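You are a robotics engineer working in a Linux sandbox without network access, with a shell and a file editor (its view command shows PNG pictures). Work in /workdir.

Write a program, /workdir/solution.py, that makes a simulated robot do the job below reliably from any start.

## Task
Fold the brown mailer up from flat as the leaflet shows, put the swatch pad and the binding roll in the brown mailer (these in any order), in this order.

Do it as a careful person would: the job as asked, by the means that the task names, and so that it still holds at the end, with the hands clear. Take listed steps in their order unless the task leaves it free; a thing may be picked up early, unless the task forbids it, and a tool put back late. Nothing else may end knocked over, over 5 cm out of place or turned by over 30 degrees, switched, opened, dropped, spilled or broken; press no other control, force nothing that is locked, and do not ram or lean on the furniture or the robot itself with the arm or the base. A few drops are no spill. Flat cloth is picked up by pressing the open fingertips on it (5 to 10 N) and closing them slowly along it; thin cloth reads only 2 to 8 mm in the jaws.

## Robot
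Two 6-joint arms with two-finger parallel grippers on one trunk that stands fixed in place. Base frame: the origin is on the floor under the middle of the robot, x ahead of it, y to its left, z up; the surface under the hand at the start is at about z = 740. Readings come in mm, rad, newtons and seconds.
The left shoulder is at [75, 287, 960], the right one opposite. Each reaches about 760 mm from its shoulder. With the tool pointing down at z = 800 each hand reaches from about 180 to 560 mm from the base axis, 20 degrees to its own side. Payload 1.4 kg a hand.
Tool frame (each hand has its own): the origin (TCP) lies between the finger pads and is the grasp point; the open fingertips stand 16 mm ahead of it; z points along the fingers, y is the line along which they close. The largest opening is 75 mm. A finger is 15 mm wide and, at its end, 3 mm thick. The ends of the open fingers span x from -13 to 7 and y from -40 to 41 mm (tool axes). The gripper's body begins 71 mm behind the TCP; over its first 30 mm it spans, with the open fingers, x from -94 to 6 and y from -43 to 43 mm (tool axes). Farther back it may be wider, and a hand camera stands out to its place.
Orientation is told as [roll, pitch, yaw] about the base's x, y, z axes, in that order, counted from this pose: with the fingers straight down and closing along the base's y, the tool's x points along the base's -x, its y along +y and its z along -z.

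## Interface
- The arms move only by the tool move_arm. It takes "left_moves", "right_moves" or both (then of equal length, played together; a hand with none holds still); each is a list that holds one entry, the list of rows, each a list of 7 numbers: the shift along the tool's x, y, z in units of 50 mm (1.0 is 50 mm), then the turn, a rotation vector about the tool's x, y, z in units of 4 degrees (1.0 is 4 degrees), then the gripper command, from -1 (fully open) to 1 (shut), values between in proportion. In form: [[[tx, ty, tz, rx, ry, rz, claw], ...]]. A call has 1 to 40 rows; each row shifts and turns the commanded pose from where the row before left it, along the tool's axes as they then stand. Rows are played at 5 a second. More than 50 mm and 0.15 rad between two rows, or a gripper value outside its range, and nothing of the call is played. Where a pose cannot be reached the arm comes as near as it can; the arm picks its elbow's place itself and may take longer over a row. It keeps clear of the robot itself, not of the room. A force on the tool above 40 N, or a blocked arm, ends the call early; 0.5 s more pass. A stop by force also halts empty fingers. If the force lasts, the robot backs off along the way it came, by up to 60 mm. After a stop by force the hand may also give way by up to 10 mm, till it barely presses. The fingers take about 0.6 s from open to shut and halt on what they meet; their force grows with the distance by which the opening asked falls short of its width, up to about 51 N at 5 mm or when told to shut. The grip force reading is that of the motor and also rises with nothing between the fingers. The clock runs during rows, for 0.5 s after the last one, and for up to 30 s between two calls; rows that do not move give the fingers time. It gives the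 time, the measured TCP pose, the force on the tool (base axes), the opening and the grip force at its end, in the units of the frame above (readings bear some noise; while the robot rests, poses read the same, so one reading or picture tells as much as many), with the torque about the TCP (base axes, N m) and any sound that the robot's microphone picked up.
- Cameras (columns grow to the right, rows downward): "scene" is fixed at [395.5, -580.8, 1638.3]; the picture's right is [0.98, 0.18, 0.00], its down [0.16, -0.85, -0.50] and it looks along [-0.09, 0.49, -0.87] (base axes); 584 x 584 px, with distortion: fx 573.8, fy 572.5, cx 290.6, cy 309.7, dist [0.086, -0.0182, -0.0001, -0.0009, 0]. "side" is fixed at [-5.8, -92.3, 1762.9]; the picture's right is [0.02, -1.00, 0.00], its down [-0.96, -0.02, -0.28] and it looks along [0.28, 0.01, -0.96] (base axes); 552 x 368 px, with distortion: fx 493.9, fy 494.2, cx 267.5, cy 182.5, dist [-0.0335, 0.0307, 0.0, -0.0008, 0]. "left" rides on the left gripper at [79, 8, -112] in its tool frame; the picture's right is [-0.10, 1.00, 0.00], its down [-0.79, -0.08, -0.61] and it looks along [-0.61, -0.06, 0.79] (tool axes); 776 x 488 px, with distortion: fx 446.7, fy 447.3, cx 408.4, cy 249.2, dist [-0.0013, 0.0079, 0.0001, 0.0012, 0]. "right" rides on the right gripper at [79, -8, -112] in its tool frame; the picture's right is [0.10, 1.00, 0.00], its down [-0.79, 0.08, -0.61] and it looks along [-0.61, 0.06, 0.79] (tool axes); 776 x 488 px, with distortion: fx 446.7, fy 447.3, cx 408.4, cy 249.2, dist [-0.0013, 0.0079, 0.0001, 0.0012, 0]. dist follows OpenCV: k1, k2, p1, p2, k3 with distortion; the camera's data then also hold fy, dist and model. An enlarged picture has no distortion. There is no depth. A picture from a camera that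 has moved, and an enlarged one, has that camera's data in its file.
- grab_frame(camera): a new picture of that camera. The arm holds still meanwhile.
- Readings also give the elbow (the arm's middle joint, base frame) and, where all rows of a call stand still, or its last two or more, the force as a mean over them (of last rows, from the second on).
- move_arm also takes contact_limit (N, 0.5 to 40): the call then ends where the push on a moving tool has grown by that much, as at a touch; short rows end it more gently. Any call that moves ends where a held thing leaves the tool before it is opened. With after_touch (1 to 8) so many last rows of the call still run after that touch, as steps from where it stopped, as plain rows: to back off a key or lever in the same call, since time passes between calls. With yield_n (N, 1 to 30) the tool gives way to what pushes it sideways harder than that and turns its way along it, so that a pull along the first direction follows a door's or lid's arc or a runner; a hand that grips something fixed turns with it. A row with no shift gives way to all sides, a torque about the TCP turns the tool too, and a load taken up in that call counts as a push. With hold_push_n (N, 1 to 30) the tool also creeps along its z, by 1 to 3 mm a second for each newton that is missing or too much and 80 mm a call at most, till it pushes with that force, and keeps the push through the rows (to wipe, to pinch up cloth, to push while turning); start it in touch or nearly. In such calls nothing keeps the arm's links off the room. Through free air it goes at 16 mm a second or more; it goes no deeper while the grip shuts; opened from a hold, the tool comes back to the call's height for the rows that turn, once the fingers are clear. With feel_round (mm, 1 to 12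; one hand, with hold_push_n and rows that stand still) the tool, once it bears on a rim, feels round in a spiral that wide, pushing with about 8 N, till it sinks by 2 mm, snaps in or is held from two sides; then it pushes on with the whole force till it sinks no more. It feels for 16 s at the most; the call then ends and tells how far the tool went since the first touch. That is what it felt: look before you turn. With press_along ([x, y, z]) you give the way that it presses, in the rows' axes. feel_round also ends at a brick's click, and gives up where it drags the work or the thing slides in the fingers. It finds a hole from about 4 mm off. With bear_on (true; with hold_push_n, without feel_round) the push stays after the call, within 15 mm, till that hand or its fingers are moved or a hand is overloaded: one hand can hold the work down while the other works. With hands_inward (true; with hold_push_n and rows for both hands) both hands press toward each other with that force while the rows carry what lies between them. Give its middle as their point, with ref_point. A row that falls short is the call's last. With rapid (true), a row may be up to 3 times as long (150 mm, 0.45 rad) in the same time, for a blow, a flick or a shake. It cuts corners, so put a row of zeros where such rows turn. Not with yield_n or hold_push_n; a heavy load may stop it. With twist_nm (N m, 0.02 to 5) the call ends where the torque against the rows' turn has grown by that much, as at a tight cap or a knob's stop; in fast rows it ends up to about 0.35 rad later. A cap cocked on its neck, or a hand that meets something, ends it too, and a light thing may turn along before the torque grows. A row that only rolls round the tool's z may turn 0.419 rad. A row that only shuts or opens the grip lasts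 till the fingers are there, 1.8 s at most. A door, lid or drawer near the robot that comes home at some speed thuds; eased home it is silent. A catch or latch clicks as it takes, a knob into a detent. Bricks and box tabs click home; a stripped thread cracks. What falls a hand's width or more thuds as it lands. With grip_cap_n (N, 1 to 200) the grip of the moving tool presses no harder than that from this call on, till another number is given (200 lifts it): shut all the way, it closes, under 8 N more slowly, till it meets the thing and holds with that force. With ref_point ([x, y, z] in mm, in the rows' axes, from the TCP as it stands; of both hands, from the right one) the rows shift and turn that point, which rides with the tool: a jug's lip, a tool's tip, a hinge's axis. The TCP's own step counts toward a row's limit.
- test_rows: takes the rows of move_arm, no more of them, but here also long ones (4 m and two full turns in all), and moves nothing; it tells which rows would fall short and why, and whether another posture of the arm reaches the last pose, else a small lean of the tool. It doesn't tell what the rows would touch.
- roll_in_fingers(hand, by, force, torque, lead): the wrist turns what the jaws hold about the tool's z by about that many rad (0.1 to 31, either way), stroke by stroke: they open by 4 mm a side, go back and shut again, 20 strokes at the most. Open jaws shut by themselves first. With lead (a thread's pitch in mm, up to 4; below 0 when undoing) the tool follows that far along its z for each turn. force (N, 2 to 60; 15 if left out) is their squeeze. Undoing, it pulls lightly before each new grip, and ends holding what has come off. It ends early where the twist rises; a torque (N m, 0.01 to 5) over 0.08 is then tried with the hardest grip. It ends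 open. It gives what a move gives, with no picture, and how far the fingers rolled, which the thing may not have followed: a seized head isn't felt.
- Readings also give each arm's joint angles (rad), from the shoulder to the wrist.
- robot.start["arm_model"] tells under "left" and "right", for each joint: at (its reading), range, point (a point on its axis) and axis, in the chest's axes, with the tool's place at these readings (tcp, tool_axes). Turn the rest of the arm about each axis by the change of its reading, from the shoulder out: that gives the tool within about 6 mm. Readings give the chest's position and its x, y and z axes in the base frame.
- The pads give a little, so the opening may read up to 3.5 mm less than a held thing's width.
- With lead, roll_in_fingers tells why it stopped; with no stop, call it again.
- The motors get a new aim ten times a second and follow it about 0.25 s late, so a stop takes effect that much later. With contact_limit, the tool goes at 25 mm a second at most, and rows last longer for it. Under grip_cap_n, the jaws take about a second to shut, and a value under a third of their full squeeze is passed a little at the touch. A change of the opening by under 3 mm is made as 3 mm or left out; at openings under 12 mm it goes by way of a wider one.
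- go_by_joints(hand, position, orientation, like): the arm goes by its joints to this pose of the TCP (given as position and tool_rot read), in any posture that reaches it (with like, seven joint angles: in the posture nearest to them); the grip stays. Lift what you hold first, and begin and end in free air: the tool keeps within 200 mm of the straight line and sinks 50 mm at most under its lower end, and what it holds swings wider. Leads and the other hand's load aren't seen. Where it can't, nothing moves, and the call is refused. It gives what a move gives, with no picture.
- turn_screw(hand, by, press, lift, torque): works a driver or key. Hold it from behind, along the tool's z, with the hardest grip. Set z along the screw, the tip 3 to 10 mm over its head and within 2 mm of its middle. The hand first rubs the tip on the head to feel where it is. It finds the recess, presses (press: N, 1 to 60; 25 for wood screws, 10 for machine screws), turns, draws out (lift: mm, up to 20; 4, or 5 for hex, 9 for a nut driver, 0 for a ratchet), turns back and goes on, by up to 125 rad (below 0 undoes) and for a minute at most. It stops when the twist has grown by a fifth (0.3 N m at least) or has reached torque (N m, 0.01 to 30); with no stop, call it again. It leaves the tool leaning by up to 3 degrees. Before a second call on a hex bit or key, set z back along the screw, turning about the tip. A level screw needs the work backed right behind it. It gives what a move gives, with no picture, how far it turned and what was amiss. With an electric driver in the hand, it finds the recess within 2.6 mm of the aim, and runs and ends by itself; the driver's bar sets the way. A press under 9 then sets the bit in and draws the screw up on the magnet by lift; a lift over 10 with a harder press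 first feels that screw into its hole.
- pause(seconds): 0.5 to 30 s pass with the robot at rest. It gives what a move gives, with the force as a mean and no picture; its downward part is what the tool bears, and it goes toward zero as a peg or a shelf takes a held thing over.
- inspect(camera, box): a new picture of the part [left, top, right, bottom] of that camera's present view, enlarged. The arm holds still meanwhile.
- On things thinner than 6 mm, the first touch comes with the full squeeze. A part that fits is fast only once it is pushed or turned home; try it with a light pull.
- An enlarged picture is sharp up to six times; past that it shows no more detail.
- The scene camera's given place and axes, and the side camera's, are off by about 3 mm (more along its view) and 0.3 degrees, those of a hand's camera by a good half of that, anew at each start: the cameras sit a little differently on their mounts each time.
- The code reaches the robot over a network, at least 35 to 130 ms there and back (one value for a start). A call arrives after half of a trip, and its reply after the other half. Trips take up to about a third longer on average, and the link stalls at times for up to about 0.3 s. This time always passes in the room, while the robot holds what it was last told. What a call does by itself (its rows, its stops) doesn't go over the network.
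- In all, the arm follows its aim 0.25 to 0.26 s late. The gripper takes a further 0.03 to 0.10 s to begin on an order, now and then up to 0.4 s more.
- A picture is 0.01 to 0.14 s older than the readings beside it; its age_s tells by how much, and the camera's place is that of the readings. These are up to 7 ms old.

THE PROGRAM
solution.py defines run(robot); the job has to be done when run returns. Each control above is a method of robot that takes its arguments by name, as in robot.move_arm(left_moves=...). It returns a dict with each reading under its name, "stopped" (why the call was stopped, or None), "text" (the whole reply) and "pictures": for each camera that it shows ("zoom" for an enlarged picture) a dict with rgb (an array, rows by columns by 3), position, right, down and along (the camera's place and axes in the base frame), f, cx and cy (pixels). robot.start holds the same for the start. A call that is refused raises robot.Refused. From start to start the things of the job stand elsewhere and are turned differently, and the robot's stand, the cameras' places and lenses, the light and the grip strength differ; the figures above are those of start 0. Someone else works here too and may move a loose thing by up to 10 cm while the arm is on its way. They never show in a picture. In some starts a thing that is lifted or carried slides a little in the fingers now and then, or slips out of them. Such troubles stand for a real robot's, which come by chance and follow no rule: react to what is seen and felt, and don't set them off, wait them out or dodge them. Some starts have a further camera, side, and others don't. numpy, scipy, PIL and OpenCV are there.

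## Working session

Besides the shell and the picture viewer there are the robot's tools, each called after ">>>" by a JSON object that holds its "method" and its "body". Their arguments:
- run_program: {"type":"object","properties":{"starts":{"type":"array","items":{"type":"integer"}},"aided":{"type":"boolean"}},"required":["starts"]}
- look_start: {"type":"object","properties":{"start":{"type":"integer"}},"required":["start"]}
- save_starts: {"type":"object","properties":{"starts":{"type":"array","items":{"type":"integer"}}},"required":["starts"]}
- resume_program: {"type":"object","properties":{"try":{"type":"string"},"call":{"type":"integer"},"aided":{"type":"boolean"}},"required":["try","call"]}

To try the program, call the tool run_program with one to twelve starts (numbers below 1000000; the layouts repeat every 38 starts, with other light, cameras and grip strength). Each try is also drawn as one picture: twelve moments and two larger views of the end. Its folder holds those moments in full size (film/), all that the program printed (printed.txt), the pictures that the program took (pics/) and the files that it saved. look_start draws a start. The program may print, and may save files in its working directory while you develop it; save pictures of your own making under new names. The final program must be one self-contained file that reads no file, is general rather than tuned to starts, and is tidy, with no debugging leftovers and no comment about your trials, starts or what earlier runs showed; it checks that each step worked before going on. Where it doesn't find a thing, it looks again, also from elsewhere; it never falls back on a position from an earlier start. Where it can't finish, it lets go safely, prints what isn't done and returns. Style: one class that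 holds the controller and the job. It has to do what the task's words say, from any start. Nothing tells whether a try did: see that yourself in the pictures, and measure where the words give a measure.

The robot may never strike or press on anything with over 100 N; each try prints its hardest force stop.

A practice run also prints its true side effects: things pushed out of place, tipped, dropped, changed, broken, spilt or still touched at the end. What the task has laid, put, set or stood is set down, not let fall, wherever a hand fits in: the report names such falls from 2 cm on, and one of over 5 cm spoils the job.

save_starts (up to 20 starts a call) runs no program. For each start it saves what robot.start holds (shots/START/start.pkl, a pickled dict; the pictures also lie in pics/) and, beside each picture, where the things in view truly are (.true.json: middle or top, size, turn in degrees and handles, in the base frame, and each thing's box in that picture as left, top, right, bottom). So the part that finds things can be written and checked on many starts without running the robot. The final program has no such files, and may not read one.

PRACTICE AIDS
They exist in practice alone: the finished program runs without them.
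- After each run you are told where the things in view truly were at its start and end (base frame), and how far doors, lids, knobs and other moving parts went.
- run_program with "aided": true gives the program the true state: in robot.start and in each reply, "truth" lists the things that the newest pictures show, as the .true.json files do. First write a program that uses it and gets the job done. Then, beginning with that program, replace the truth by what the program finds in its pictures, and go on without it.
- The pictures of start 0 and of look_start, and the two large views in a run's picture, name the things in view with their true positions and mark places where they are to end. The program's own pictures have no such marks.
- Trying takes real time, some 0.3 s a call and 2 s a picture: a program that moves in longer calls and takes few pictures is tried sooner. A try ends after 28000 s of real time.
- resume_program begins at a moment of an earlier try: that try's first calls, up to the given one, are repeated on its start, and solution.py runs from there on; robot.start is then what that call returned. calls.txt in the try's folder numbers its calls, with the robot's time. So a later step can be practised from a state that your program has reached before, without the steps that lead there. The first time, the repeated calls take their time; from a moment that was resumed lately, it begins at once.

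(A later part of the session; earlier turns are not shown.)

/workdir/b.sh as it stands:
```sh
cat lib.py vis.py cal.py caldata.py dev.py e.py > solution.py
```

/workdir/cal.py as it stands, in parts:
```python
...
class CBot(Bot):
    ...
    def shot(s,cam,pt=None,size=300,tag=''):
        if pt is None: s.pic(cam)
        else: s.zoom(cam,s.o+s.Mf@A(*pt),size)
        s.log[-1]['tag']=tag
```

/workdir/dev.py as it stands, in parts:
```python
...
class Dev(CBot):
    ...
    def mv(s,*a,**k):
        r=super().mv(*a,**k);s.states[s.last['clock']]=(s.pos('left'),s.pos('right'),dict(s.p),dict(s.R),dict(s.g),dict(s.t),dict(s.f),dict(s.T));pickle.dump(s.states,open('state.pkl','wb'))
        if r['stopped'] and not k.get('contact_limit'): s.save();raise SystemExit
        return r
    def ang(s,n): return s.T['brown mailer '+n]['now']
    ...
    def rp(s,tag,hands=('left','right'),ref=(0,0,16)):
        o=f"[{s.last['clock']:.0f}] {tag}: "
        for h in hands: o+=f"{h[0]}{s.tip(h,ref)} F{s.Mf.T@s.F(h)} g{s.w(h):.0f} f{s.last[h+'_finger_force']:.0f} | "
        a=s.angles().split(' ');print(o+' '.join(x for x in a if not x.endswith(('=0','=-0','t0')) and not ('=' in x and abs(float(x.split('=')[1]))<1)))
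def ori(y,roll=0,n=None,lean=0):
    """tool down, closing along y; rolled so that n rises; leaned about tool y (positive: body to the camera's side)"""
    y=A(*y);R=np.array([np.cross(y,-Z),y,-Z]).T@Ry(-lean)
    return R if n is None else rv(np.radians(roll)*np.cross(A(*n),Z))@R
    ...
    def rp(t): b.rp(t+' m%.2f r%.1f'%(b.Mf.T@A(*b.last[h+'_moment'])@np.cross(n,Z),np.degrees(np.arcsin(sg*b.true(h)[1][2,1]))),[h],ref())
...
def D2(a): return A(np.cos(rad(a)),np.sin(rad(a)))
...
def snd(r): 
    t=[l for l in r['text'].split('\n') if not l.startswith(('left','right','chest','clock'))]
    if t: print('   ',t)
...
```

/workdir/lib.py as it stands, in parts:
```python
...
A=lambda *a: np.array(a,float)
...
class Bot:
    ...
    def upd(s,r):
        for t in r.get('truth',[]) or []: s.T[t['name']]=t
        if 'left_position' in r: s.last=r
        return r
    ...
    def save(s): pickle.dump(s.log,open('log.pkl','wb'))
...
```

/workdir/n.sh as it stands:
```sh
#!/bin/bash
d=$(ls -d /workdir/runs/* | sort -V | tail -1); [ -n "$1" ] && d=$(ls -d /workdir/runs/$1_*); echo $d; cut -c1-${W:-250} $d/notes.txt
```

```bash
cd /workdir; for r in 023 024 025 030; do W=170 ./n.sh $r | head -12; done; tail -22 runs/030_start30/solution.py; head -30 runs/030_start30/calls.txt | tr '\n' ';'
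```

```text
/workdir/runs/023_start30
resumed /workdir/runs/022_start30/state.pkl 26.4
STOPPED stopped in row 3 (left hand): the force on the tool passed its limit at 40 N (the readings are from after the stop); the commanded pose is now the measured one
SHORT right row 2 (row 2: joint 4 at its end (1 is at the shoulder); short by 11.0 mm and 0.017 rad)
/workdir/runs/024_start30
resumed /workdir/runs/023_start30/state.pkl 26.4
[29] unload: l[-91.3  46.1   0.2] F[-4.3 -1.8 28.2] g61 f0 | r[-105.3 -239.2  196.8] F[0.7 0.3 0. ] g75 f0 | M[375, 54, 742] y-74 F=24
STOPPED stopped in row 15 (left hand): the force on the tool passed its limit at 40 N (the readings are from after the stop); the commanded pose is now the measured one
[34] hold: l[-83.3  63.8   7.1] F[1.4 2.4 5.6] g74 f0 | r[45.5 14.1  4.6] F[-2.1  0.4  1.9] g0 f37 | M[372, 100, 741] y-74 F=23.8
[35] touch: l[-112.1   70.4    5.5] F[-0.3 -2.  -0.8] g74 f0 | M[372, 100, 741] y-74 F=23.8
[37] to70: l[-78.5  74.8  36.3] F[-4.3  1.6 -1.6] g74 f2 | M[382, 104, 745] y-77 t3 F=43.7 B=3
[38] back: l[-112.1   70.1    5.6] F[-0.1  0.2  0.4] g74 f0 | M[382, 104, 741] y-77 F=24.9
[41] to90: l[-64.2  76.2  38.6] F[-2.9  1.7 -1.4] g74 f1 | M[398, 111, 743] y-83 t1 F=41.5 B=1.3
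[43] back: l[-107.1   70.3   14. ] F[ 0.  -0.2  1.5] g74 f0 | M[398, 110, 741] y-83 F=24.5
[46] to110: l[-36.5  69.2  38.9] F[-1.2  0.1  0.8] g74 f0 | M[398, 110, 741] y-83 F=24.5
[48] back: l[-101.3   70.7   21.8] F[0.5 0.5 2.3] g74 f0 | M[398, 110, 741] y-83 F=24.5
/workdir/runs/025_start30
resumed /workdir/runs/021_start30/state.pkl 26.4
[28] unload: l[-95.1  43.7   2.2] F[-0.  -0.1  0.9] g62 f0 | r[-105.3 -239.2  196.8] F[0.7 0.4 0. ] g75 f0 | M[375, 54, 742] y-74 F=24
[35] hold: l[-86.7  68.4  16.1] F[0.7 1.  0.9] g75 f0 | r[ 13.2 -15.6  -5.2] F[-1.1 -3.2 28. ] g0 f41 | M[375, 54, 741] y-74 F=24
[36] touch: l[-112.6   69.3    5.3] F[-1.7 -0.   0.1] g75 f0 | M[375, 54, 741] y-74 F=24
[38] to70: l[-82.5  70.6  36. ] F[-5.7  1.5 -0.3] g75 f0 | M[375, 54, 741] y-74 F=66
[39] back: l[-112.6   69.2    4.6] F[ 0.2 -0.7  0.5] g75 f0 | M[375, 54, 741] y-74 F=30.4
[42] to90: l[-69.8  70.1  38.7] F[-5.9  1.4  1.9] g75 f0 | M[375, 54, 741] y-74 F=78.2
[44] back: l[-108.1   69.7   13.4] F[0.7 0.7 1.7] g75 f0 | M[375, 54, 741] y-74 F=37.7
[46] to110: l[-61.3  70.6  37.1] F[-7.   1.5  0.7] g75 f0 | M[376, 55, 741] y-75 F=89.1
[48] back: l[-102.3   69.1   22. ] F[ 0.7 -0.2  1.1] g75 f0 | M[376, 55, 741] y-75 F=42.7
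[52] to130: l[-46.4  69.7  30.6] F[-4.2  0.8  4.8] g75 f0 | M[376, 55, 741] y-75 F=117.5
/workdir/runs/030_start30
resumed /workdir/runs/025_start30/state.pkl 65.6
[72] ear90: l[-53.7 135.5  31.9] F[-5.2 12.7 14.8] g0 f0 | M[376, 55, 741] y-75 Lfe=32.8 F=93.9 Rfe=-26.6
[74] ear150: l[-59.1 133.2  30.3] F[ 2.5 19.  22. ] g0 f1 | M[376, 55, 741] y-75 Lfe=34.5 F=93.5 Rfe=-26.6
[89] held: l[-59.  131.7  30. ] F[ 0.2 16.4 20.4] g0 f0 | M[376, 55, 741] y-74 Lfe=37.1 F=93.4 Rfe=-26.6
[92] rest: l[-19.5 134.6  89.3] F[-0.6 -0.3 -1.5] g0 f0 | M[376, 55, 741] y-75 Lfe=9.9 F=80.6 Rfe=-26.6
[98] down r-1: l[  0.1 155.8  -1.4] F[ 1.1  0.4 26.1] g75 f0 | M[376, 55, 741] y-75 LT=1 F=80.6 Lfe=9.9 Rfe=-26.5
[100] shut r-1: l[ -1.1 155.2  -1.4] F[ 1.6 -0.4 24.2] g70 f12 | M[376, 55, 741] y-75 LT=1.1 Lfe=9.9 F=80.6 Rfe=-26.5
[101] 5/6 g72 r5: l[ -0.1 154.   -0.9] F[ 0.9  3.2 27.4] g70 f10 | M[376, 55, 741] y-75 LI=4.3 LT=4.6 Lfe=9.9 F=80.6 Rfe=-26.5
[103] 15/18 g72 r14: l[  0.1 152.   -0.2] F[ 0.9  4.2 26.4] g69 f13 | M[376, 55, 741] y-75 LI=11.1 LT=9.9 Lfe=9.9 F=80.6 Rfe=-26.5
[104] 25/30 g71 r25: l[  0.  156.6   0.4] F[ 0.5  4.1 20.2] g62 f6 | M[376, 55, 741] y-75 LI=20.3 LT=12.9 Lfe=9.9 F=80.6 Rfe=-26.5
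[107] back: l[ -0.2 159.8  58.5] F[-0.7  0.5  0.6] g75 f0 | M[376, 55, 741] y-75 LI=3.8 F=80.6 Lfe=9.9 Rfe=-26.5
        c,s_=D2(a);t=c*v+s_*n;m=-s_*v+c*n
        W.append({h:(A(64*su,100*sv,1.4)+hg*e+d*t-6*m,R,0,(0,0,14),F*m)})
    return W
def chainpt(th,tau,s,off):
    """(outward, up) of a point on the inner wall's outer face"""
    return A(103.3,1.4)+58*D2(180-th)*[-1,1]+6.7*D2(th+tau/2)+s*D2(th+tau)+off*D2(th+tau-90)
def run(robot):
    b=Dev(robot,30,'025');h='left';n=(0,1,0);sg=1;y=n
    try:
        R=ori((1,0,0),0,None,22)
        b.mv([{h:((-85,70,90),None,0)},{h:((-110,135,90),R,0)}])
        b.mv([{h:((-110,135,30),R,0)}]+ear(b,h,-1,1,80,range(-40,91,13),R),v=15);b.rp('ear90',[h])
        b.mv(ear(b,h,-1,1,80,range(105,151,15),R),v=15);b.rp('ear150',[h]);b.shot('scene',(-40,100,30),300)
        b.upd(robot.pause(seconds=15));b.rp('held',[h])
        b.mv(ear(b,h,-1,1,80,range(135,59,-15),R,F=0)+[{h:((-20,135,90),R,0)}],v=15);b.rp('rest',[h])
        b.mv([{h:((0,190,90),None,75)},{h:((0,190,90),ori(y),75)}])
        P,ref,O=lever(b,h,(0,165),n,sg,12,60,[(x,None) for x in(5,15,25)],cap=15,N=24,lat=4,bite=18)
        g=b.w(h)
        b.mv([{h:(P,None,g+8,ref(g+8),-6*Z),'n':2},{h:(P+25*Z,None,75,ref(75))},{h:(A(0,160,60),O(0),75,ref(75))}]);b.rp('back',[h],ref(75))
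        b.mv({h:((0,245,40),O(-35),0)});b.shot(h)
    except SystemExit: pass
    b.save()
1 4.6 s move_arm;2 5.9 s move_arm;3 7.2 s move_arm;4 8.9 s move_arm;5 10.1 s move_arm;6 11.3 s move_arm;7 12.5 s move_arm;8 13.7 s move_arm;9 13.8 s grab_frame;10 16.3 s move_arm;11 16.4 s grab_frame;12 17.9 s move_arm;13 19.6 s move_arm;14 21.4 s move_arm;15 22.6 s move_arm;16 23.8 s move_arm;17 23.9 s grab_frame;18 26.4 s move_arm;19 26.4 s grab_frame;20 28.3 s move_arm;21 30.4 s move_arm;22 35.0 s move_arm;23 35.8 s move_arm;24 37.7 s move_arm;25 39.3 s move_arm;26 41.7 s move_arm;27 41.8 s grab_frame;28 43.8 s move_arm;29 46.4 s move_arm;30 48.5 s move_arm;
```

```bash
cd /workdir; cat >> dev.py <<'E'
def rollchain(b,h,sv,O,fin=True,u=0,rep=True):
    """O(roll) orientation with tool y along sv*v*sg"""
    sg=np.sign(O(0)[1,1])*sv;ro=lambda g:(0,sg*g/2,16);ri=lambda g:(0,-sg*g/2,16)
    def st(p,a,g,r,v=8):
        R=O(a);b.mv({h:(A(u,sv*p[0],p[1])-R@A(*r(g)),R,g,(0,0,0)),'v':v})
        if rep: b.rp(f'{p}',[h],r(g))
    for p,a,g in [((125,80),-30,70),((100,97),-30,60),((80,92),-30,55),((68,80),-30,50),((62,68),-30,50)]: st(p,a,g,ro)
    st((62,68),-30,0,ro,4);st((62,68),0,0,ro,4);st((62,68),0,66,ri,4)
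    for p,g in [((60,54),60),((62,42),54),((68,32),46),((78,24),34),((89,24),22)]: st(p,0,g,ri,5)
E
cat > e.py <<'E'
def run(robot):
    b=Dev(robot,30,'025');h='left';n=(0,1,0);O=lambda x,l=0:ori(n,x,n,l)
    try:
        ref=(0,37.5,16)
        b.mv([{h:((-125,70,90),None,75,ref)},{h:((0,228,90),O(-20),75,ref)},{h:((0,228,8),None,75,ref)},{h:((0,228,1),None,75,ref,(0,0,-3)),'v':3}],v=25);b.rp('down',[h],ref)
        b.mv({h:((0,224,1.5),None,75,ref,(0,-2,-1)),'v':2});b.rp('wedge',[h],ref)
        for p in [(220,7),(212,16),(198,30),(182,45),(160,58)]:
            b.mv({h:((0,*p),O(-30),75,ref,(0,-2,1)),'v':6});b.rp(f'{p}',[h],ref)
        if b.ang('left outer wall')<20: raise SystemExit
        rollchain(b,h,1,O);R=O(0)
        r=b.mv({h:((0,100,30),R,0),'n':2},grip_cap_n=10);b.rp('cap',[h]);snd(r)
        for z,f in ((24,10),(16,12)):
            r=b.mv({h:((0,100,z),R,0,(0,0,16),(0,0,-f)),'n':3});b.rp(f'push{z}',[h]);snd(r)
        b.shot(h)
        r=b.mv([{h:(None,None,0),'n':2},{h:(None,None,40),'n':2},{h:((0,100,110),None,None)}]);b.rp('up',[h]);snd(r);b.shot('scene',(-20,100,40),260);b.shot(h)
    except SystemExit: pass
    b.save()
E
sh b.sh
```

```text
(no output)
```

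>>> {"method": "resume_program", "body": {"try": "030_start30", "call": 22, "aided": true}}

```text
start 30: the program ran to its end; ended at 36 s after 1 calls; force stops 0; side effects: mailer is still touched; picture: runs/046_start30/film.png
truly, at the start (base frame, mm): brown mailer middle [376.0, 54.0, 741.0], turned -74.0 degrees; swatch pad middle [343.0, -251.0, 752.0], turned 157.0 degrees; brown mailer inside top [379.0, 55.0, 743.0], turned -74.0 degrees; binding roll middle [516.0, -200.0, 756.0], turned 172.0 degrees; brown mailer front wall middle [287.0, 28.0, 741.0], turned to 0.0 degrees (shut 90.0, open 0.0); brown mailer right front ear middle [323.0, -95.0, 741.0], turned to -0.0 degrees (shut 90.0, open 0.0); brown mailer right inner wall middle [430.0, -135.0, 741.0], turned to 0.0 degrees (shut 90.0, open 0.0); brown mailer right wall top middle [422.0, -104.0, 741.0], turned to 0.0 degrees (shut 90.0, open 0.0); brown mailer left front ear middle [252.0, 152.0, 741.0], turned to -0.0 degrees (shut 90.0, open 0.0); brown mailer right outer wall middle [413.0, -73.0, 741.0], turned to 0.0 degrees (shut 90.0, open 0.0); brown mailer left outer wall middle [339.0, 181.0, 741.0], turned to 0.0 degrees (shut 90.0, open 0.0); brown mailer left wall top middle [330.0, 212.0, 741.0], turned to 0.0 degrees (shut 90.0, open 0.0); brown mailer left inner wall middle [321.0, 243.0, 741.0], turned to 0.0 degrees (shut 90.0, open 0.0); brown mailer back wall middle [465.0, 80.0, 741.0], turned to -0.0 degrees (shut 90.0, open 0.0); tray middle [389.0, -435.0, 767.0], turned -90.0 degrees; brown mailer right back ear middle [500.0, -44.0, 741.0], turned to 0.0 degrees (shut 90.0, open 0.0)
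truly, at the end (base frame, mm): brown mailer middle [375.0, 54.0, 741.0], turned -74.0 degrees; swatch pad middle [343.0, -251.0, 752.0], turned 157.0 degrees; brown mailer inside top [378.0, 55.0, 743.0], turned -74.0 degrees; binding roll middle [516.0, -200.0, 756.0], turned 172.0 degrees; brown mailer left front ear middle [253.0, 153.0, 753.0], turned to 0.0 degrees (shut 90.0, open 0.0); brown mailer back wall middle [464.0, 80.0, 741.0], turned to 0.0 degrees (shut 90.0, open 0.0); brown mailer front wall middle [288.0, 29.0, 753.0], turned to 24.0 degrees (shut 90.0, open 0.0); brown mailer right outer wall middle [411.0, -73.0, 742.0], turned to 0.1 degrees (shut 90.0, open 0.0); brown mailer right back ear middle [498.0, -44.0, 741.0], turned to 0.0 degrees (shut 90.0, open 0.0); brown mailer left outer wall middle [338.0, 181.0, 742.0], turned to 0.4 degrees (shut 90.0, open 0.0); brown mailer right wall top middle [420.0, -104.0, 742.0], turned to -0.0 degrees (shut 90.0, open 0.0); brown mailer right front ear middle [324.0, -94.0, 753.0], turned to -0.0 degrees (shut 90.0, open 0.0); brown mailer left wall top middle [329.0, 212.0, 742.0], turned to -0.0 degrees (shut 90.0, open 0.0); brown mailer left back ear middle [427.0, 203.0, 741.0], turned to 0.0 degrees (shut 90.0, open 0.0); brown mailer lid middle [552.0, 105.0, 742.0], turned to 0.0 degrees (shut 90.0, open 0.0); brown mailer left inner wall middle [320.0, 243.0, 742.0], turned to -0.0 degrees (shut 90.0, open 0.0)
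truly, parts that move: brown mailer front wall turns from 90 (shut) to 0 (open) degrees: 0 at the start, 0 to 54.8 on the way, 24 at the end; brown mailer right front ear turns from 90 (shut) to 0 (open) degrees: -0 at the start, -0 to -0 on the way, -0 at the end; brown mailer right inner wall turns from 90 (shut) to 0 (open) degrees: 0 at the start, 0 to 0 on the way, -0 at the end; brown mailer right wall top turns from 90 (shut) to 0 (open) degrees: 0 at the start, 0 to 0 on the way, -0 at the end; brown mailer left front ear turns from 90 (shut) to 0 (open) degrees: -0 at the start, -0 to -0 on the way, 0 at the end; brown mailer right outer wall turns from 90 (shut) to 0 (open) degrees: 0 at the start, 0 to 0.1 on the way, 0.1 at the end; brown mailer left outer wall turns from 90 (shut) to 0 (open) degrees: 0 at the start, 0 to 0.4 on the way, 0.4 at the end; brown mailer left wall top turns from 90 (shut) to 0 (open) degrees: 0 at the start, 0 to 0 on the way, -0 at the end
```

```bash
cd /workdir; W=300 ./n.sh
```

```text
/workdir/runs/046_start30
resumed /workdir/runs/025_start30/state.pkl 35.0
SHORT left  row 2 (row 2: the arm would meet the robot's body; short by 21.0 mm and 0.0 rad)
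```

```bash
cd /workdir; sed -i 's/{h:((-125,70,90),None,75,ref)}/{h:((-84,70,90),None,75)},{h:((-20,160,100),O(0),75)}/' e.py; sh b.sh
```

```text
(no output)
```

>>> {"method": "resume_program", "body": {"try": "030_start30", "call": 22, "aided": true}}

```text
start 30: the program ran to its end; ended at 49 s after 7 calls; force stops 0; side effects: mailer is still touched; mailer left inner is still touched; picture: runs/047_start30/film.png
truly, at the start (base frame, mm): brown mailer middle [376.0, 54.0, 741.0], turned -74.0 degrees; swatch pad middle [343.0, -251.0, 752.0], turned 157.0 degrees; brown mailer inside top [379.0, 55.0, 743.0], turned -74.0 degrees; binding roll middle [516.0, -200.0, 756.0], turned 172.0 degrees; brown mailer front wall middle [287.0, 28.0, 741.0], turned to 0.0 degrees (shut 90.0, open 0.0); brown mailer right front ear middle [323.0, -95.0, 741.0], turned to -0.0 degrees (shut 90.0, open 0.0); brown mailer right inner wall middle [430.0, -135.0, 741.0], turned to 0.0 degrees (shut 90.0, open 0.0); brown mailer right wall top middle [422.0, -104.0, 741.0], turned to 0.0 degrees (shut 90.0, open 0.0); brown mailer left front ear middle [252.0, 152.0, 741.0], turned to -0.0 degrees (shut 90.0, open 0.0); brown mailer right outer wall middle [413.0, -73.0, 741.0], turned to 0.0 degrees (shut 90.0, open 0.0); brown mailer left outer wall middle [339.0, 181.0, 741.0], turned to 0.0 degrees (shut 90.0, open 0.0); brown mailer left wall top middle [330.0, 212.0, 741.0], turned to 0.0 degrees (shut 90.0, open 0.0); brown mailer left inner wall middle [321.0, 243.0, 741.0], turned to 0.0 degrees (shut 90.0, open 0.0); brown mailer back wall middle [465.0, 80.0, 741.0], turned to -0.0 degrees (shut 90.0, open 0.0); tray middle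 [389.0, -435.0, 767.0], turned -90.0 degrees; brown mailer right back ear middle [500.0, -44.0, 741.0], turned to 0.0 degrees (shut 90.0, open 0.0)
truly, at the end (base frame, mm): brown mailer middle [375.0, 54.0, 741.0], turned -74.0 degrees; swatch pad middle [343.0, -251.0, 752.0], turned 157.0 degrees; brown mailer inside top [378.0, 55.0, 743.0], turned -74.0 degrees; binding roll middle [516.0, -200.0, 756.0], turned 172.0 degrees; brown mailer left inner wall middle [329.0, 210.0, 772.0], turned to 88.3 degrees (shut 90.0, open 0.0); brown mailer back wall middle [464.0, 80.0, 741.0], turned to 0.0 degrees (shut 90.0, open 0.0); brown mailer left outer wall middle [338.0, 181.0, 742.0], turned to 1.1 degrees (shut 90.0, open 0.0); brown mailer left wall top middle [329.0, 212.0, 743.0], turned to 10.8 degrees (shut 90.0, open 0.0); brown mailer front wall middle [288.0, 29.0, 753.0], turned to 24.0 degrees (shut 90.0, open 0.0); brown mailer right outer wall middle [411.0, -73.0, 742.0], turned to 0.1 degrees (shut 90.0, open 0.0); brown mailer left front ear middle [253.0, 153.0, 753.0], turned to 0.0 degrees (shut 90.0, open 0.0); brown mailer left back ear middle [427.0, 203.0, 741.0], turned to 0.0 degrees (shut 90.0, open 0.0); brown mailer right back ear middle [498.0, -44.0, 741.0], turned to 0.0 degrees (shut 90.0, open 0.0); brown mailer right wall top middle [420.0, -104.0, 742.0], turned to -0.0 degrees (shut 90.0, open 0.0); brown mailer right front ear middle [324.0, -94.0, 753.0], turned to -0.0 degrees (shut 90.0, open 0.0); brown mailer lid middle [552.0, 105.0, 742.0], turned to 0.0 degrees (shut 90.0, open 0.0)
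truly, parts that move: brown mailer front wall turns from 90 (shut) to 0 (open) degrees: 0 at the start, 0 to 24 on the way, 24 at the end; brown mailer right front ear turns from 90 (shut) to 0 (open) degrees: -0 at the start, -0 to -0 on the way, -0 at the end; brown mailer right inner wall turns from 90 (shut) to 0 (open) degrees: 0 at the start, 0 to 0 on the way, 0 at the end; brown mailer right wall top turns from 90 (shut) to 0 (open) degrees: 0 at the start, 0 to 0 on the way, -0 at the end; brown mailer left front ear turns from 90 (shut) to 0 (open) degrees: -0 at the start, -0 to -0 on the way, 0 at the end; brown mailer right outer wall turns from 90 (shut) to 0 (open) degrees: 0 at the start, 0 to 0.1 on the way, 0.1 at the end; brown mailer left outer wall turns from 90 (shut) to 0 (open) degrees: 0 at the start, -0.1 to 2.5 on the way, 1.1 at the end; brown mailer left wall top turns from 90 (shut) to 0 (open) degrees: 0 at the start, 0 to 12.9 on the way, 10.8 at the end
```

```bash
cd /workdir; W=300 ./n.sh
```

```text
/workdir/runs/047_start30
resumed /workdir/runs/025_start30/state.pkl 35.0
[41] down: l[  1.1 228.8  -0.3] F[-1.2  1.   2.1] g75 f0 | M[375, 54, 741] y-74 F=24
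[42] wedge: l[  0.2 223.6   0.2] F[ 0.7  2.4 -0.3] g75 f0 | M[375, 54, 741] y-74 F=24
[43] (220, 7): l[  0.5 223.6   5.7] F[ 0.5  2.8 -1. ] g75 f0 | M[375, 54, 741] y-74 LO=2.2 F=24
[45] (212, 16): l[  0.  221.9  12.1] F[-0.   6.9  0. ] g75 f0 | M[375, 54, 741] y-74 LI=3.2 LT=3.5 LO=2.5 F=24
[46] (198, 30): l[ -0.5 217.   24.2] F[ 3.2 10.   1.5] g75 f0 | M[375, 54, 741] y-74 LI=12.1 LT=11.9 F=24
[47] (182, 45): l[ -1.4 207.   38.6] F[ 2.9 13.3  8.7] g75 f0 | M[375, 54, 741] y-74 LI=29.2 LT=12.9 F=24
[49] (160, 58): l[ -1.3 159.1  57.9] F[-1.5  1.5  1.3] g75 f0 | M[375, 54, 741] y-74 LI=87.8 LT=10.8 F=24
```

```bash
cd /workdir; sed -n '22,27p' runs/047_start30/calls.txt | tr '\n' ';'; cat > e.py <<'E'
def run(robot):
    b=Dev(robot,30,'047');h='left';n=(0,1,0);O=lambda x,l=0:ori(n,x,n,l)
    try:
        ref=(0,37.5,16)
        def arc(a,r,F,roll): c,s=D2(a);return {h:((0,103.3+r*c,1+r*s),O(roll),75,ref,(0,-F*c,-F*s)),'v':5}
        for a in (0,5,12,20,35,50):
            b.mv(arc(a,121.5,4,-20));b.rp(f'arc{a}',[h],ref)
        b.mv([arc(a,122,2,-20) for a in (40,28)]+[arc(24,135,0,-20),arc(8,135,0,-30),arc(10,112,0,-30)]);b.rp('back',[h],ref)
        if b.ang('left outer wall')<12: raise SystemExit
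        b.mv({h:((0,160,58),O(-30),75,ref),'v':8});b.rp('p',[h],ref)
        rollchain(b,h,1,O);R=O(0)
        r=b.mv({h:((0,100,30),R,0),'n':2},grip_cap_n=10);b.rp('cap',[h]);snd(r)
        for z,f in ((24,10),(16,12)):
            r=b.mv({h:((0,100,z),R,0,(0,0,16),(0,0,-f)),'n':3});b.rp(f'push{z}',[h]);snd(r)
        b.shot(h)
        r=b.mv([{h:(None,None,0),'n':2},{h:(None,None,40),'n':2},{h:((0,100,110),None,None)}]);b.rp('up',[h]);snd(r);b.shot('scene',(-20,100,40),260);b.shot(h)
    except SystemExit: pass
    b.save()
E
sh b.sh
```

```text
22 35.0 s move_arm;23 41.1 s move_arm;24 42.4 s move_arm;25 43.4 s move_arm;26 44.6 s move_arm;27 46.0 s move_arm;
```

>>> {"method": "resume_program", "body": {"try": "047_start30", "call": 23, "aided": true}}

```text
start 30: the program ran to its end; ended at 56 s after 7 calls; force stops 0; side effects: mailer is still touched; picture: runs/048_start30/film.png
truly, at the start (base frame, mm): brown mailer middle [376.0, 54.0, 741.0], turned -74.0 degrees; swatch pad middle [343.0, -251.0, 752.0], turned 157.0 degrees; brown mailer inside top [379.0, 55.0, 743.0], turned -74.0 degrees; binding roll middle [516.0, -200.0, 756.0], turned 172.0 degrees; brown mailer front wall middle [287.0, 28.0, 741.0], turned to 0.0 degrees (shut 90.0, open 0.0); brown mailer right front ear middle [323.0, -95.0, 741.0], turned to -0.0 degrees (shut 90.0, open 0.0); brown mailer right inner wall middle [430.0, -135.0, 741.0], turned to 0.0 degrees (shut 90.0, open 0.0); brown mailer right wall top middle [422.0, -104.0, 741.0], turned to 0.0 degrees (shut 90.0, open 0.0); brown mailer left front ear middle [252.0, 152.0, 741.0], turned to -0.0 degrees (shut 90.0, open 0.0); brown mailer right outer wall middle [413.0, -73.0,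 741.0], turned to 0.0 degrees (shut 90.0, open 0.0); brown mailer left outer wall middle [339.0, 181.0, 741.0], turned to 0.0 degrees (shut 90.0, open 0.0); brown mailer left wall top middle [330.0, 212.0, 741.0], turned to 0.0 degrees (shut 90.0, open 0.0); brown mailer left inner wall middle [321.0, 243.0, 741.0], turned to 0.0 degrees (shut 90.0, open 0.0); brown mailer back wall middle [465.0, 80.0, 741.0], turned to -0.0 degrees (shut 90.0, open 0.0); tray middle [389.0, -435.0, 767.0], turned -90.0 degrees; brown mailer right back ear middle [500.0, -44.0, 741.0], turned to 0.0 degrees (shut 90.0, open 0.0)
truly, at the end (base frame, mm): brown mailer middle [375.0, 54.0, 741.0], turned -74.0 degrees; swatch pad middle [343.0, -251.0, 752.0], turned 157.0 degrees; brown mailer inside top [378.0, 55.0, 743.0], turned -74.0 degrees; binding roll middle [516.0, -200.0, 756.0], turned 172.0 degrees; brown mailer left inner wall middle [320.0, 243.0, 742.0], turned to 0.5 degrees (shut 90.0, open 0.0); brown mailer left wall top middle [329.0, 213.0, 742.0], turned to 0.3 degrees (shut 90.0, open 0.0); brown mailer left outer wall middle [338.0, 181.0, 742.0], turned to 0.1 degrees (shut 90.0, open 0.0); brown mailer back wall middle [464.0, 80.0, 741.0], turned to 0.0 degrees (shut 90.0, open 0.0); brown mailer front wall middle [288.0, 29.0, 753.0], turned to 24.0 degrees (shut 90.0, open 0.0); brown mailer right outer wall middle [411.0, -73.0, 742.0], turned to 0.1 degrees (shut 90.0, open 0.0); brown mailer left front ear middle [253.0, 153.0, 753.0], turned to 0.0 degrees (shut 90.0, open 0.0); brown mailer left back ear middle [427.0, 203.0, 741.0], turned to 0.0 degrees (shut 90.0, open 0.0); brown mailer right back ear middle [498.0, -44.0, 741.0], turned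 to 0.0 degrees (shut 90.0, open 0.0); brown mailer right wall top middle [420.0, -104.0, 742.0], turned to -0.0 degrees (shut 90.0, open 0.0); brown mailer right front ear middle [324.0, -94.0, 753.0], turned to -0.0 degrees (shut 90.0, open 0.0); brown mailer lid middle [552.0, 105.0, 742.0], turned to 0.0 degrees (shut 90.0, open 0.0)
truly, parts that move: brown mailer front wall turns from 90 (shut) to 0 (open) degrees: 0 at the start, 0 to 24 on the way, 24 at the end; brown mailer right front ear turns from 90 (shut) to 0 (open) degrees: -0 at the start, -0 to -0 on the way, -0 at the end; brown mailer right inner wall turns from 90 (shut) to 0 (open) degrees: 0 at the start, 0 to 0 on the way, 0 at the end; brown mailer right wall top turns from 90 (shut) to 0 (open) degrees: 0 at the start, 0 to 0 on the way, -0 at the end; brown mailer left front ear turns from 90 (shut) to 0 (open) degrees: -0 at the start, -0 to -0 on the way, 0 at the end; brown mailer right outer wall turns from 90 (shut) to 0 (open) degrees: 0 at the start, 0 to 0.1 on the way, 0.1 at the end; brown mailer left outer wall turns from 90 (shut) to 0 (open) degrees: 0 at the start, 0 to 7.3 on the way, 0.1 at the end; brown mailer left wall top turns from 90 (shut) to 0 (open) degrees: 0 at the start, 0 to 5 on the way, 0.3 at the end
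```

```bash
cd /workdir; W=300 ./n.sh
```

```text
/workdir/runs/048_start30
resumed /workdir/runs/047_start30/state.pkl 41.1
[42] arc0: l[  0.3 223.1   0.6] F[ 1.   5.3 -0.2] g75 f0 | M[375, 54, 741] y-74 F=24
[43] arc5: l[  0.4 223.   10.6] F[-0.3  2.8 -1.1] g75 f0 | M[375, 54, 741] y-74 LI=1.5 LT=1.8 LO=3.4 F=24
[44] arc12: l[  0.3 220.8  24.9] F[ 0.3  2.6 -1.9] g75 f0 | M[375, 54, 741] y-74 LI=4.5 LT=5 LO=7.3 F=24
[46] arc20: l[  1.9 209.4  42.7] F[ 1.1  0.4 -0.9] g75 f0 | M[375, 54, 741] y-74 F=24
[48] arc35: l[  1.8 194.7  70. ] F[-0.1  0.  -0.3] g75 f0 | M[375, 54, 741] y-74 F=24
[50] arc50: l[  1.7 175.3  92.8] F[ 0.6  0.6 -0.1] g75 f0 | M[375, 54, 741] y-74 F=24
[56] back: l[ -0.8 214.1  20. ] F[ 0.5  0.2 -0.5] g75 f0 | M[375, 54, 741] y-74 F=24
```

```bash
cd /workdir; cat > e.py <<'E'
def run(robot):
    b=Dev(robot,30,'047');h='left';n=(0,1,0);O=lambda x,l=0:ori(n,x,n,l)
    try:
        ref=(0,37.5,16)
        def arc(a,r,F,roll): c,s=D2(a);return {h:((0,165+r*c,.5+r*s),O(roll),75,ref,(0,-F*c,-F*s)),'v':4}
        for a in (0,10,20,30):
            b.mv(arc(a,60,7,-20));b.rp(f'arc{a}',[h],ref)
        b.upd(robot.pause(seconds=6));b.rp('held',[h],ref)
        b.mv([arc(20,60,4,-20),arc(15,70,0,-20),arc(3,70,0,-30)]);b.rp('back',[h],ref)
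        b.mv([{h:((0,232,1),O(-30),75,ref),'v':4},{h:((0,216,1.5),O(-30),75,ref),'v':4}]);b.rp('under',[h],ref)
        for p in [(208,14),(182,45),(160,58)]:
            b.mv({h:((0,*p),O(-30),75,ref),'v':6});b.rp(f'{p}',[h],ref)
        if b.ang('left outer wall')<20: raise SystemExit
        rollchain(b,h,1,O);R=O(0)
        r=b.mv({h:((0,100,30),R,0),'n':2},grip_cap_n=10);b.rp('cap',[h]);snd(r)
        for z,f in ((24,10),(16,12)):
            r=b.mv({h:((0,100,z),R,0,(0,0,16),(0,0,-f)),'n':3});b.rp(f'push{z}',[h]);snd(r)
        b.shot(h)
        r=b.mv([{h:(None,None,0),'n':2},{h:(None,None,40),'n':2},{h:((0,100,110),None,None)}]);b.rp('up',[h]);snd(r);b.shot('scene',(-20,100,40),260);b.shot(h)
    except SystemExit: pass
    b.save()
E
sh b.sh
```

```text
(no output)
```

>>> {"method": "resume_program", "body": {"try": "047_start30", "call": 23, "aided": true}}

```text
start 30: the program ran to its end; ended at 62 s after 10 calls; force stops 0; side effects: mailer is still touched; mailer left inner is still touched; picture: runs/049_start30/film.png
truly, at the start (base frame, mm): brown mailer middle [376.0, 54.0, 741.0], turned -74.0 degrees; swatch pad middle [343.0, -251.0, 752.0], turned 157.0 degrees; brown mailer inside top [379.0, 55.0, 743.0], turned -74.0 degrees; binding roll middle [516.0, -200.0, 756.0], turned 172.0 degrees; brown mailer front wall middle [287.0, 28.0, 741.0], turned to 0.0 degrees (shut 90.0, open 0.0); brown mailer right front ear middle [323.0, -95.0, 741.0], turned to -0.0 degrees (shut 90.0, open 0.0); brown mailer right inner wall middle [430.0, -135.0, 741.0], turned to 0.0 degrees (shut 90.0, open 0.0); brown mailer right wall top middle [422.0, -104.0, 741.0], turned to 0.0 degrees (shut 90.0, open 0.0); brown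 mailer left front ear middle [252.0, 152.0, 741.0], turned to -0.0 degrees (shut 90.0, open 0.0); brown mailer right outer wall middle [413.0, -73.0, 741.0], turned to 0.0 degrees (shut 90.0, open 0.0); brown mailer left outer wall middle [339.0, 181.0, 741.0], turned to 0.0 degrees (shut 90.0, open 0.0); brown mailer left wall top middle [330.0, 212.0, 741.0], turned to 0.0 degrees (shut 90.0, open 0.0); brown mailer left inner wall middle [321.0, 243.0, 741.0], turned to 0.0 degrees (shut 90.0, open 0.0); brown mailer back wall middle [465.0, 80.0, 741.0], turned to -0.0 degrees (shut 90.0, open 0.0); tray middle [389.0, -435.0, 767.0], turned -90.0 degrees; brown mailer right back ear middle [500.0, -44.0, 741.0], turned to 0.0 degrees (shut 90.0, open 0.0)
truly, at the end (base frame, mm): brown mailer middle [375.0, 54.0, 741.0], turned -74.0 degrees; swatch pad middle [343.0, -251.0, 752.0], turned 157.0 degrees; brown mailer inside top [378.0, 55.0, 743.0], turned -74.0 degrees; binding roll middle [516.0, -200.0, 756.0], turned 172.0 degrees; brown mailer left inner wall middle [329.0, 213.0, 771.0], turned to 85.7 degrees (shut 90.0, open 0.0); brown mailer back wall middle [464.0, 80.0, 741.0], turned to 0.0 degrees (shut 90.0, open 0.0); brown mailer left outer wall middle [338.0, 181.0, 741.0], turned to -0.0 degrees (shut 90.0, open 0.0); brown mailer left wall top middle [329.0, 212.0, 742.0], turned to 8.7 degrees (shut 90.0, open 0.0); brown mailer front wall middle [288.0, 29.0, 753.0], turned to 24.0 degrees (shut 90.0, open 0.0); brown mailer right outer wall middle [411.0, -73.0, 742.0], turned to 0.1 degrees (shut 90.0, open 0.0); brown mailer left front ear middle [253.0, 153.0, 753.0], turned to 0.0 degrees (shut 90.0, open 0.0); brown mailer left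 back ear middle [427.0, 203.0, 741.0], turned to 0.0 degrees (shut 90.0, open 0.0); brown mailer right back ear middle [498.0, -44.0, 741.0], turned to 0.0 degrees (shut 90.0, open 0.0); brown mailer right wall top middle [420.0, -104.0, 742.0], turned to -0.0 degrees (shut 90.0, open 0.0); brown mailer right front ear middle [324.0, -94.0, 753.0], turned to -0.0 degrees (shut 90.0, open 0.0); brown mailer lid middle [552.0, 105.0, 742.0], turned to 0.0 degrees (shut 90.0, open 0.0)
truly, parts that move: brown mailer front wall turns from 90 (shut) to 0 (open) degrees: 0 at the start, 0 to 24 on the way, 24 at the end; brown mailer right front ear turns from 90 (shut) to 0 (open) degrees: -0 at the start, -0 to -0 on the way, -0 at the end; brown mailer right inner wall turns from 90 (shut) to 0 (open) degrees: 0 at the start, 0 to 0 on the way, 0 at the end; brown mailer right wall top turns from 90 (shut) to 0 (open) degrees: 0 at the start, 0 to 0 on the way, -0 at the end; brown mailer left front ear turns from 90 (shut) to 0 (open) degrees: -0 at the start, -0 to -0 on the way, 0 at the end; brown mailer right outer wall turns from 90 (shut) to 0 (open) degrees: 0 at the start, 0 to 0.1 on the way, 0.1 at the end; brown mailer left outer wall turns from 90 (shut) to 0 (open) degrees: 0 at the start, 0 to 5 on the way, -0 at the end; brown mailer left wall top turns from 90 (shut) to 0 (open) degrees: 0 at the start, 0 to 14.7 on the way, 8.7 at the end
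```

```bash
cd /workdir; W=300 ./n.sh | sed 's/M\[.*y-7[0-9]//'
```

```text
/workdir/runs/049_start30
resumed /workdir/runs/047_start30/state.pkl 41.1
[42] arc0: l[  0.3 222.4   0.8] F[-1.9  8.2  0.3] g75 f0 |  F=24
[43] arc10: l[  0.2 222.3   9.5] F[-0.3  5.3 -0.8] g75 f0 |  LI=1.7 LT=2 LO=2.6 F=24
[44] arc20: l[  0.3 221.1  18.6] F[ 0.4  5.8 -1.6] g75 f0 |  LI=4.7 LT=5 LO=4 F=24
[46] arc30: l[  0.1 218.   28.1] F[1.  6.5 0. ] g75 f0 |  LI=8.4 LT=8.9 LO=5 F=24
[52] held: l[  0.1 218.   28.2] F[-0.3  6.2 -0.5] g75 f1 |  LI=8.5 LT=9 LO=5 F=24
[55] back: l[ -0.2 235.6   4.6] F[0.5 0.3 1.6] g75 f0 |  F=24
[57] under: l[ -0.4 223.7  -0.1] F[2.3 6.7 7.3] g75 f0 |  F=24
[58] (208, 14): l[ -0.4 222.5   8.2] F[ 0.8  5.3 -1.9] g75 f0 |  LI=1.5 LT=1.7 LO=2.2 F=24
[60] (182, 45): l[ -1.4 208.6  37.4] F[ 0.8 11.1  4.9] g75 f0 |  LI=24.6 LT=14.7 F=24
[62] (160, 58): l[ -1.8 163.8  57.6] F[-0.   1.7  2.2] g75 f0 |  LI=85.7 LT=8.7 F=24
```

```bash
cd /workdir; tail -4 runs/049_start30/calls.txt | tr '\n' ';'; cat > e.py <<'E'
def run(robot):
    b=Dev(robot,30,'049');h='left';n=(0,1,0);O=lambda x,l=0:ori(n,x,n,l)
    try:
        ref=(0,37.5,16)
        b.mv([{h:((0,214,32),O(-30),75,ref,(0,-2,-1))},{h:((0,236,22),O(-30),75,ref)},{h:((0,238,4),O(-30),75,ref)}],v=8);b.rp('back',[h],ref)
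        b.mv([{h:((0,232,1),O(-30),75,ref),'v':4},{h:((0,216,1.5),O(-30),75,ref),'v':4}]);b.rp('under',[h],ref)
        for p in [(208,14),(182,45),(160,58)]:
            b.mv({h:((0,*p),O(-30),75,ref),'v':6});b.rp(f'{p}',[h],ref)
        if b.ang('left outer wall')<20: raise SystemExit
        rollchain(b,h,1,O);R=O(0)
        r=b.mv({h:((0,100,30),R,0),'n':2},grip_cap_n=10);b.rp('cap',[h]);snd(r)
        for z,f in ((24,10),(16,12)):
            r=b.mv({h:((0,100,z),R,0,(0,0,16),(0,0,-f)),'n':3});b.rp(f'push{z}',[h]);snd(r)
        b.shot(h)
        r=b.mv([{h:(None,None,0),'n':2},{h:(None,None,40),'n':2},{h:((0,100,110),None,None)}]);b.rp('up',[h]);snd(r);b.shot('scene',(-20,100,40),260);b.shot(h)
    except SystemExit: pass
    b.save()
E
sh b.sh
```

```text
30 57.0 s move_arm;31 58.2 s move_arm;32 60.2 s move_arm;33 62.0 s move_arm;
```

>>> {"method": "resume_program", "body": {"try": "049_start30", "call": 32, "aided": true}}

```text
start 30: the program ran to its end; ended at 96 s after 25 calls; force stops 0; side effects: mailer is still touched; picture: runs/050_start30/film.png
truly, at the start (base frame, mm): brown mailer middle [376.0, 54.0, 741.0], turned -74.0 degrees; swatch pad middle [343.0, -251.0, 752.0], turned 157.0 degrees; brown mailer inside top [379.0, 55.0, 743.0], turned -74.0 degrees; binding roll middle [516.0, -200.0, 756.0], turned 172.0 degrees; brown mailer front wall middle [287.0, 28.0, 741.0], turned to 0.0 degrees (shut 90.0, open 0.0); brown mailer right front ear middle [323.0, -95.0, 741.0], turned to -0.0 degrees (shut 90.0, open 0.0); brown mailer right inner wall middle [430.0, -135.0, 741.0], turned to 0.0 degrees (shut 90.0, open 0.0); brown mailer right wall top middle [422.0, -104.0, 741.0], turned to 0.0 degrees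 (shut 90.0, open 0.0); brown mailer left front ear middle [252.0, 152.0, 741.0], turned to -0.0 degrees (shut 90.0, open 0.0); brown mailer right outer wall middle [413.0, -73.0, 741.0], turned to 0.0 degrees (shut 90.0, open 0.0); brown mailer left outer wall middle [339.0, 181.0, 741.0], turned to 0.0 degrees (shut 90.0, open 0.0); brown mailer left wall top middle [330.0, 212.0, 741.0], turned to 0.0 degrees (shut 90.0, open 0.0); brown mailer left inner wall middle [321.0, 243.0, 741.0], turned to 0.0 degrees (shut 90.0, open 0.0); brown mailer back wall middle [465.0, 80.0, 741.0], turned to -0.0 degrees (shut 90.0, open 0.0); tray middle [389.0, -435.0, 767.0], turned -90.0 degrees; brown mailer right back ear middle [500.0, -44.0, 741.0], turned to 0.0 degrees (shut 90.0, open 0.0)
truly, at the end (base frame, mm): brown mailer middle [375.0, 54.0, 741.0], turned -74.0 degrees; swatch pad middle [343.0, -251.0, 752.0], turned 157.0 degrees; brown mailer inside top [378.0, 55.0, 743.0], turned -74.0 degrees; binding roll middle [516.0, -200.0, 756.0], turned 172.0 degrees; brown mailer back wall middle [464.0, 80.0, 741.0], turned to 0.0 degrees (shut 90.0, open 0.0); brown mailer left inner wall middle [333.0, 197.0, 793.0], turned to 90.2 degrees (shut 90.0, open 0.0); brown mailer front wall middle [288.0, 29.0, 753.0], turned to 24.0 degrees (shut 90.0, open 0.0); brown mailer right outer wall middle [411.0, -73.0, 742.0], turned to 0.1 degrees (shut 90.0, open 0.0); brown mailer left wall top middle [330.0, 208.0, 766.0], turned to 4.5 degrees (shut 90.0, open 0.0); brown mailer left outer wall middle [338.0, 179.0, 753.0], turned to 23.7 degrees (shut 90.0, open 0.0); brown mailer right back ear middle [498.0, -44.0, 742.0], turned to 0.0 degrees (shut 90.0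, open 0.0); brown mailer right wall top middle [420.0, -104.0, 742.0], turned to -0.0 degrees (shut 90.0, open 0.0); brown mailer left front ear middle [253.0, 153.0, 753.0], turned to 0.0 degrees (shut 90.0, open 0.0); brown mailer right front ear middle [324.0, -94.0, 753.0], turned to -0.0 degrees (shut 90.0, open 0.0); brown mailer left back ear middle [427.0, 203.0, 742.0], turned to 0.0 degrees (shut 90.0, open 0.0); brown mailer lid middle [552.0, 105.0, 742.0], turned to -0.0 degrees (shut 90.0, open 0.0)
truly, parts that move: brown mailer front wall turns from 90 (shut) to 0 (open) degrees: 0 at the start, 0 to 24 on the way, 24 at the end; brown mailer right front ear turns from 90 (shut) to 0 (open) degrees: -0 at the start, -0 to -0 on the way, -0 at the end; brown mailer right inner wall turns from 90 (shut) to 0 (open) degrees: 0 at the start, 0 to 0 on the way, 0 at the end; brown mailer right wall top turns from 90 (shut) to 0 (open) degrees: 0 at the start, 0 to 0 on the way, -0 at the end; brown mailer left front ear turns from 90 (shut) to 0 (open) degrees: -0 at the start, -0 to -0 on the way, 0 at the end; brown mailer right outer wall turns from 90 (shut) to 0 (open) degrees: 0 at the start, 0 to 0.1 on the way, 0.1 at the end; brown mailer left outer wall turns from 90 (shut) to 0 (open) degrees: 0 at the start, 0 to 120.9 on the way, 23.7 at the end; brown mailer left wall top turns from 90 (shut) to 0 (open) degrees: 0 at the start, 0 to 16 on the way, 4.5 at the end
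```

```bash
cd /workdir; W=300 ./n.sh | sed 's/M\[.*y-7[0-9]//'
```

```text
/workdir/runs/050_start30
resumed /workdir/runs/049_start30/state.pkl 60.2
[63] back: l[ -0.5 236.7   3.9] F[-2.1  0.5  0.5] g75 f0 |  LI=8 F=24
[65] under: l[ -1.  219.9   0.1] F[-0.5  3.4  3.5] g75 f0 |  LI=8 F=24
[66] (208, 14): l[ -0.8 213.9  11.9] F[ 0.8  2.1 -0.6] g75 f0 |  LI=12.3 LT=4.1 LO=4.4 F=24
[68] (182, 45): l[ -2.1 191.6  40.3] F[0.7 4.1 1.1] g75 f0 |  LI=36.4 LT=15.1 LO=4.9 F=24
[70] (160, 58): l[ -2.4 168.3  53.9] F[0.4 3.4 1.3] g75 f0 |  LI=35.7 LT=12 LO=26.1 F=24
[72] (125, 80): l[ -1.7 128.8  77.3] F[-1.5  1.8 -0.4] g72 f1 |  LI=23 LT=6.5 LO=64.7 F=24
[73] (100, 97): l[ -0.3 101.3  94.8] F[ 0.2  1.1 -0.6] g60 f0 |  LI=22.3 LT=5.8 LO=82.3 F=24
[75] (80, 92): l[-0.6 80.8 91.5] F[0.6 1.5 2.3] g54 f0 |  LI=23 LT=6 LO=94.8 F=24
[76] (68, 80): l[-0.3 66.9 80.3] F[-1.4  1.4  0.9] g51 f0 |  LI=23.1 LT=6 LO=106.5 F=24
[77] (62, 68): l[-0.1 60.  70. ] F[-0.8  0.9  2.1] g51 f0 |  LI=22.7 LT=5.7 LO=115.9 F=24
[80] (62, 68): l[ 1.  42.7 82.2] F[-1.2 -2.7  8.2] g28 f9 |  LI=13.1 LT=1.6 LO=120.9 F=24
[81] (62, 68): l[-0.2 46.3 73. ] F[ 1.1 -4.4  8.8] g19 f13 |  LI=47.6 LT=16 LO=102.5 F=24
[84] (62, 68): l[-1.4 63.1 67.6] F[ 1.1 -0.5  1.4] g66 f1 |  LI=81.6 LT=9.8 LO=44.6 F=24
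[85] (60, 54): l[-2.8 64.5 54.3] F[0.1 0.9 3.2] g60 f0 |  LI=105.2 LO=40.5 LT=11.8 F=24
[86] (62, 42): l[-2.6 66.1 43.3] F[1.2 0.8 5. ] g54 f1 |  LI=129.7 LO=42.5 LT=12.3 F=24
[87] (68, 32): l[-2.2 70.8 32. ] F[ 1.4 -0.2  2.1] g46 f0 |  LI=149.4 LO=39.7 LT=10.6 F=24
[88] (78, 24): l[-1.9 78.5 25.3] F[-1.7  1.6  3.5] g34 f0 |  LI=154.6 LO=38.3 LT=11.2 F=24
[89] (89, 24): l[-1.3 87.3 24.4] F[ 2.9 -1.7  0.5] g22 f0 |  LI=154.5 LO=36 LT=10.4 F=24
[90] cap: l[-0.6 97.7 30.4] F[ 2.5 -2.8  0.3] g1 f0 |  LI=146.9 LO=46.8 LT=8.8 F=24
[92] push24: l[  0.9 100.7  19.8] F[-2.5  1.2  1.6] g0 f41 |  LI=154.6 LO=49.8 LT=12.4 F=24
[93] push16: l[ 3.  99.3  9.7] F[ 0.4 -0.7  1.7] g0 f42 |  LO=47.4 LI=154.5 LT=15.8 F=24
[96] up: l[ -1.   99.8 108.6] F[ 1.   0.5 -2.1] g40 f0 |  LI=90.2 F=24 LT=4.5 LO=23.7
```

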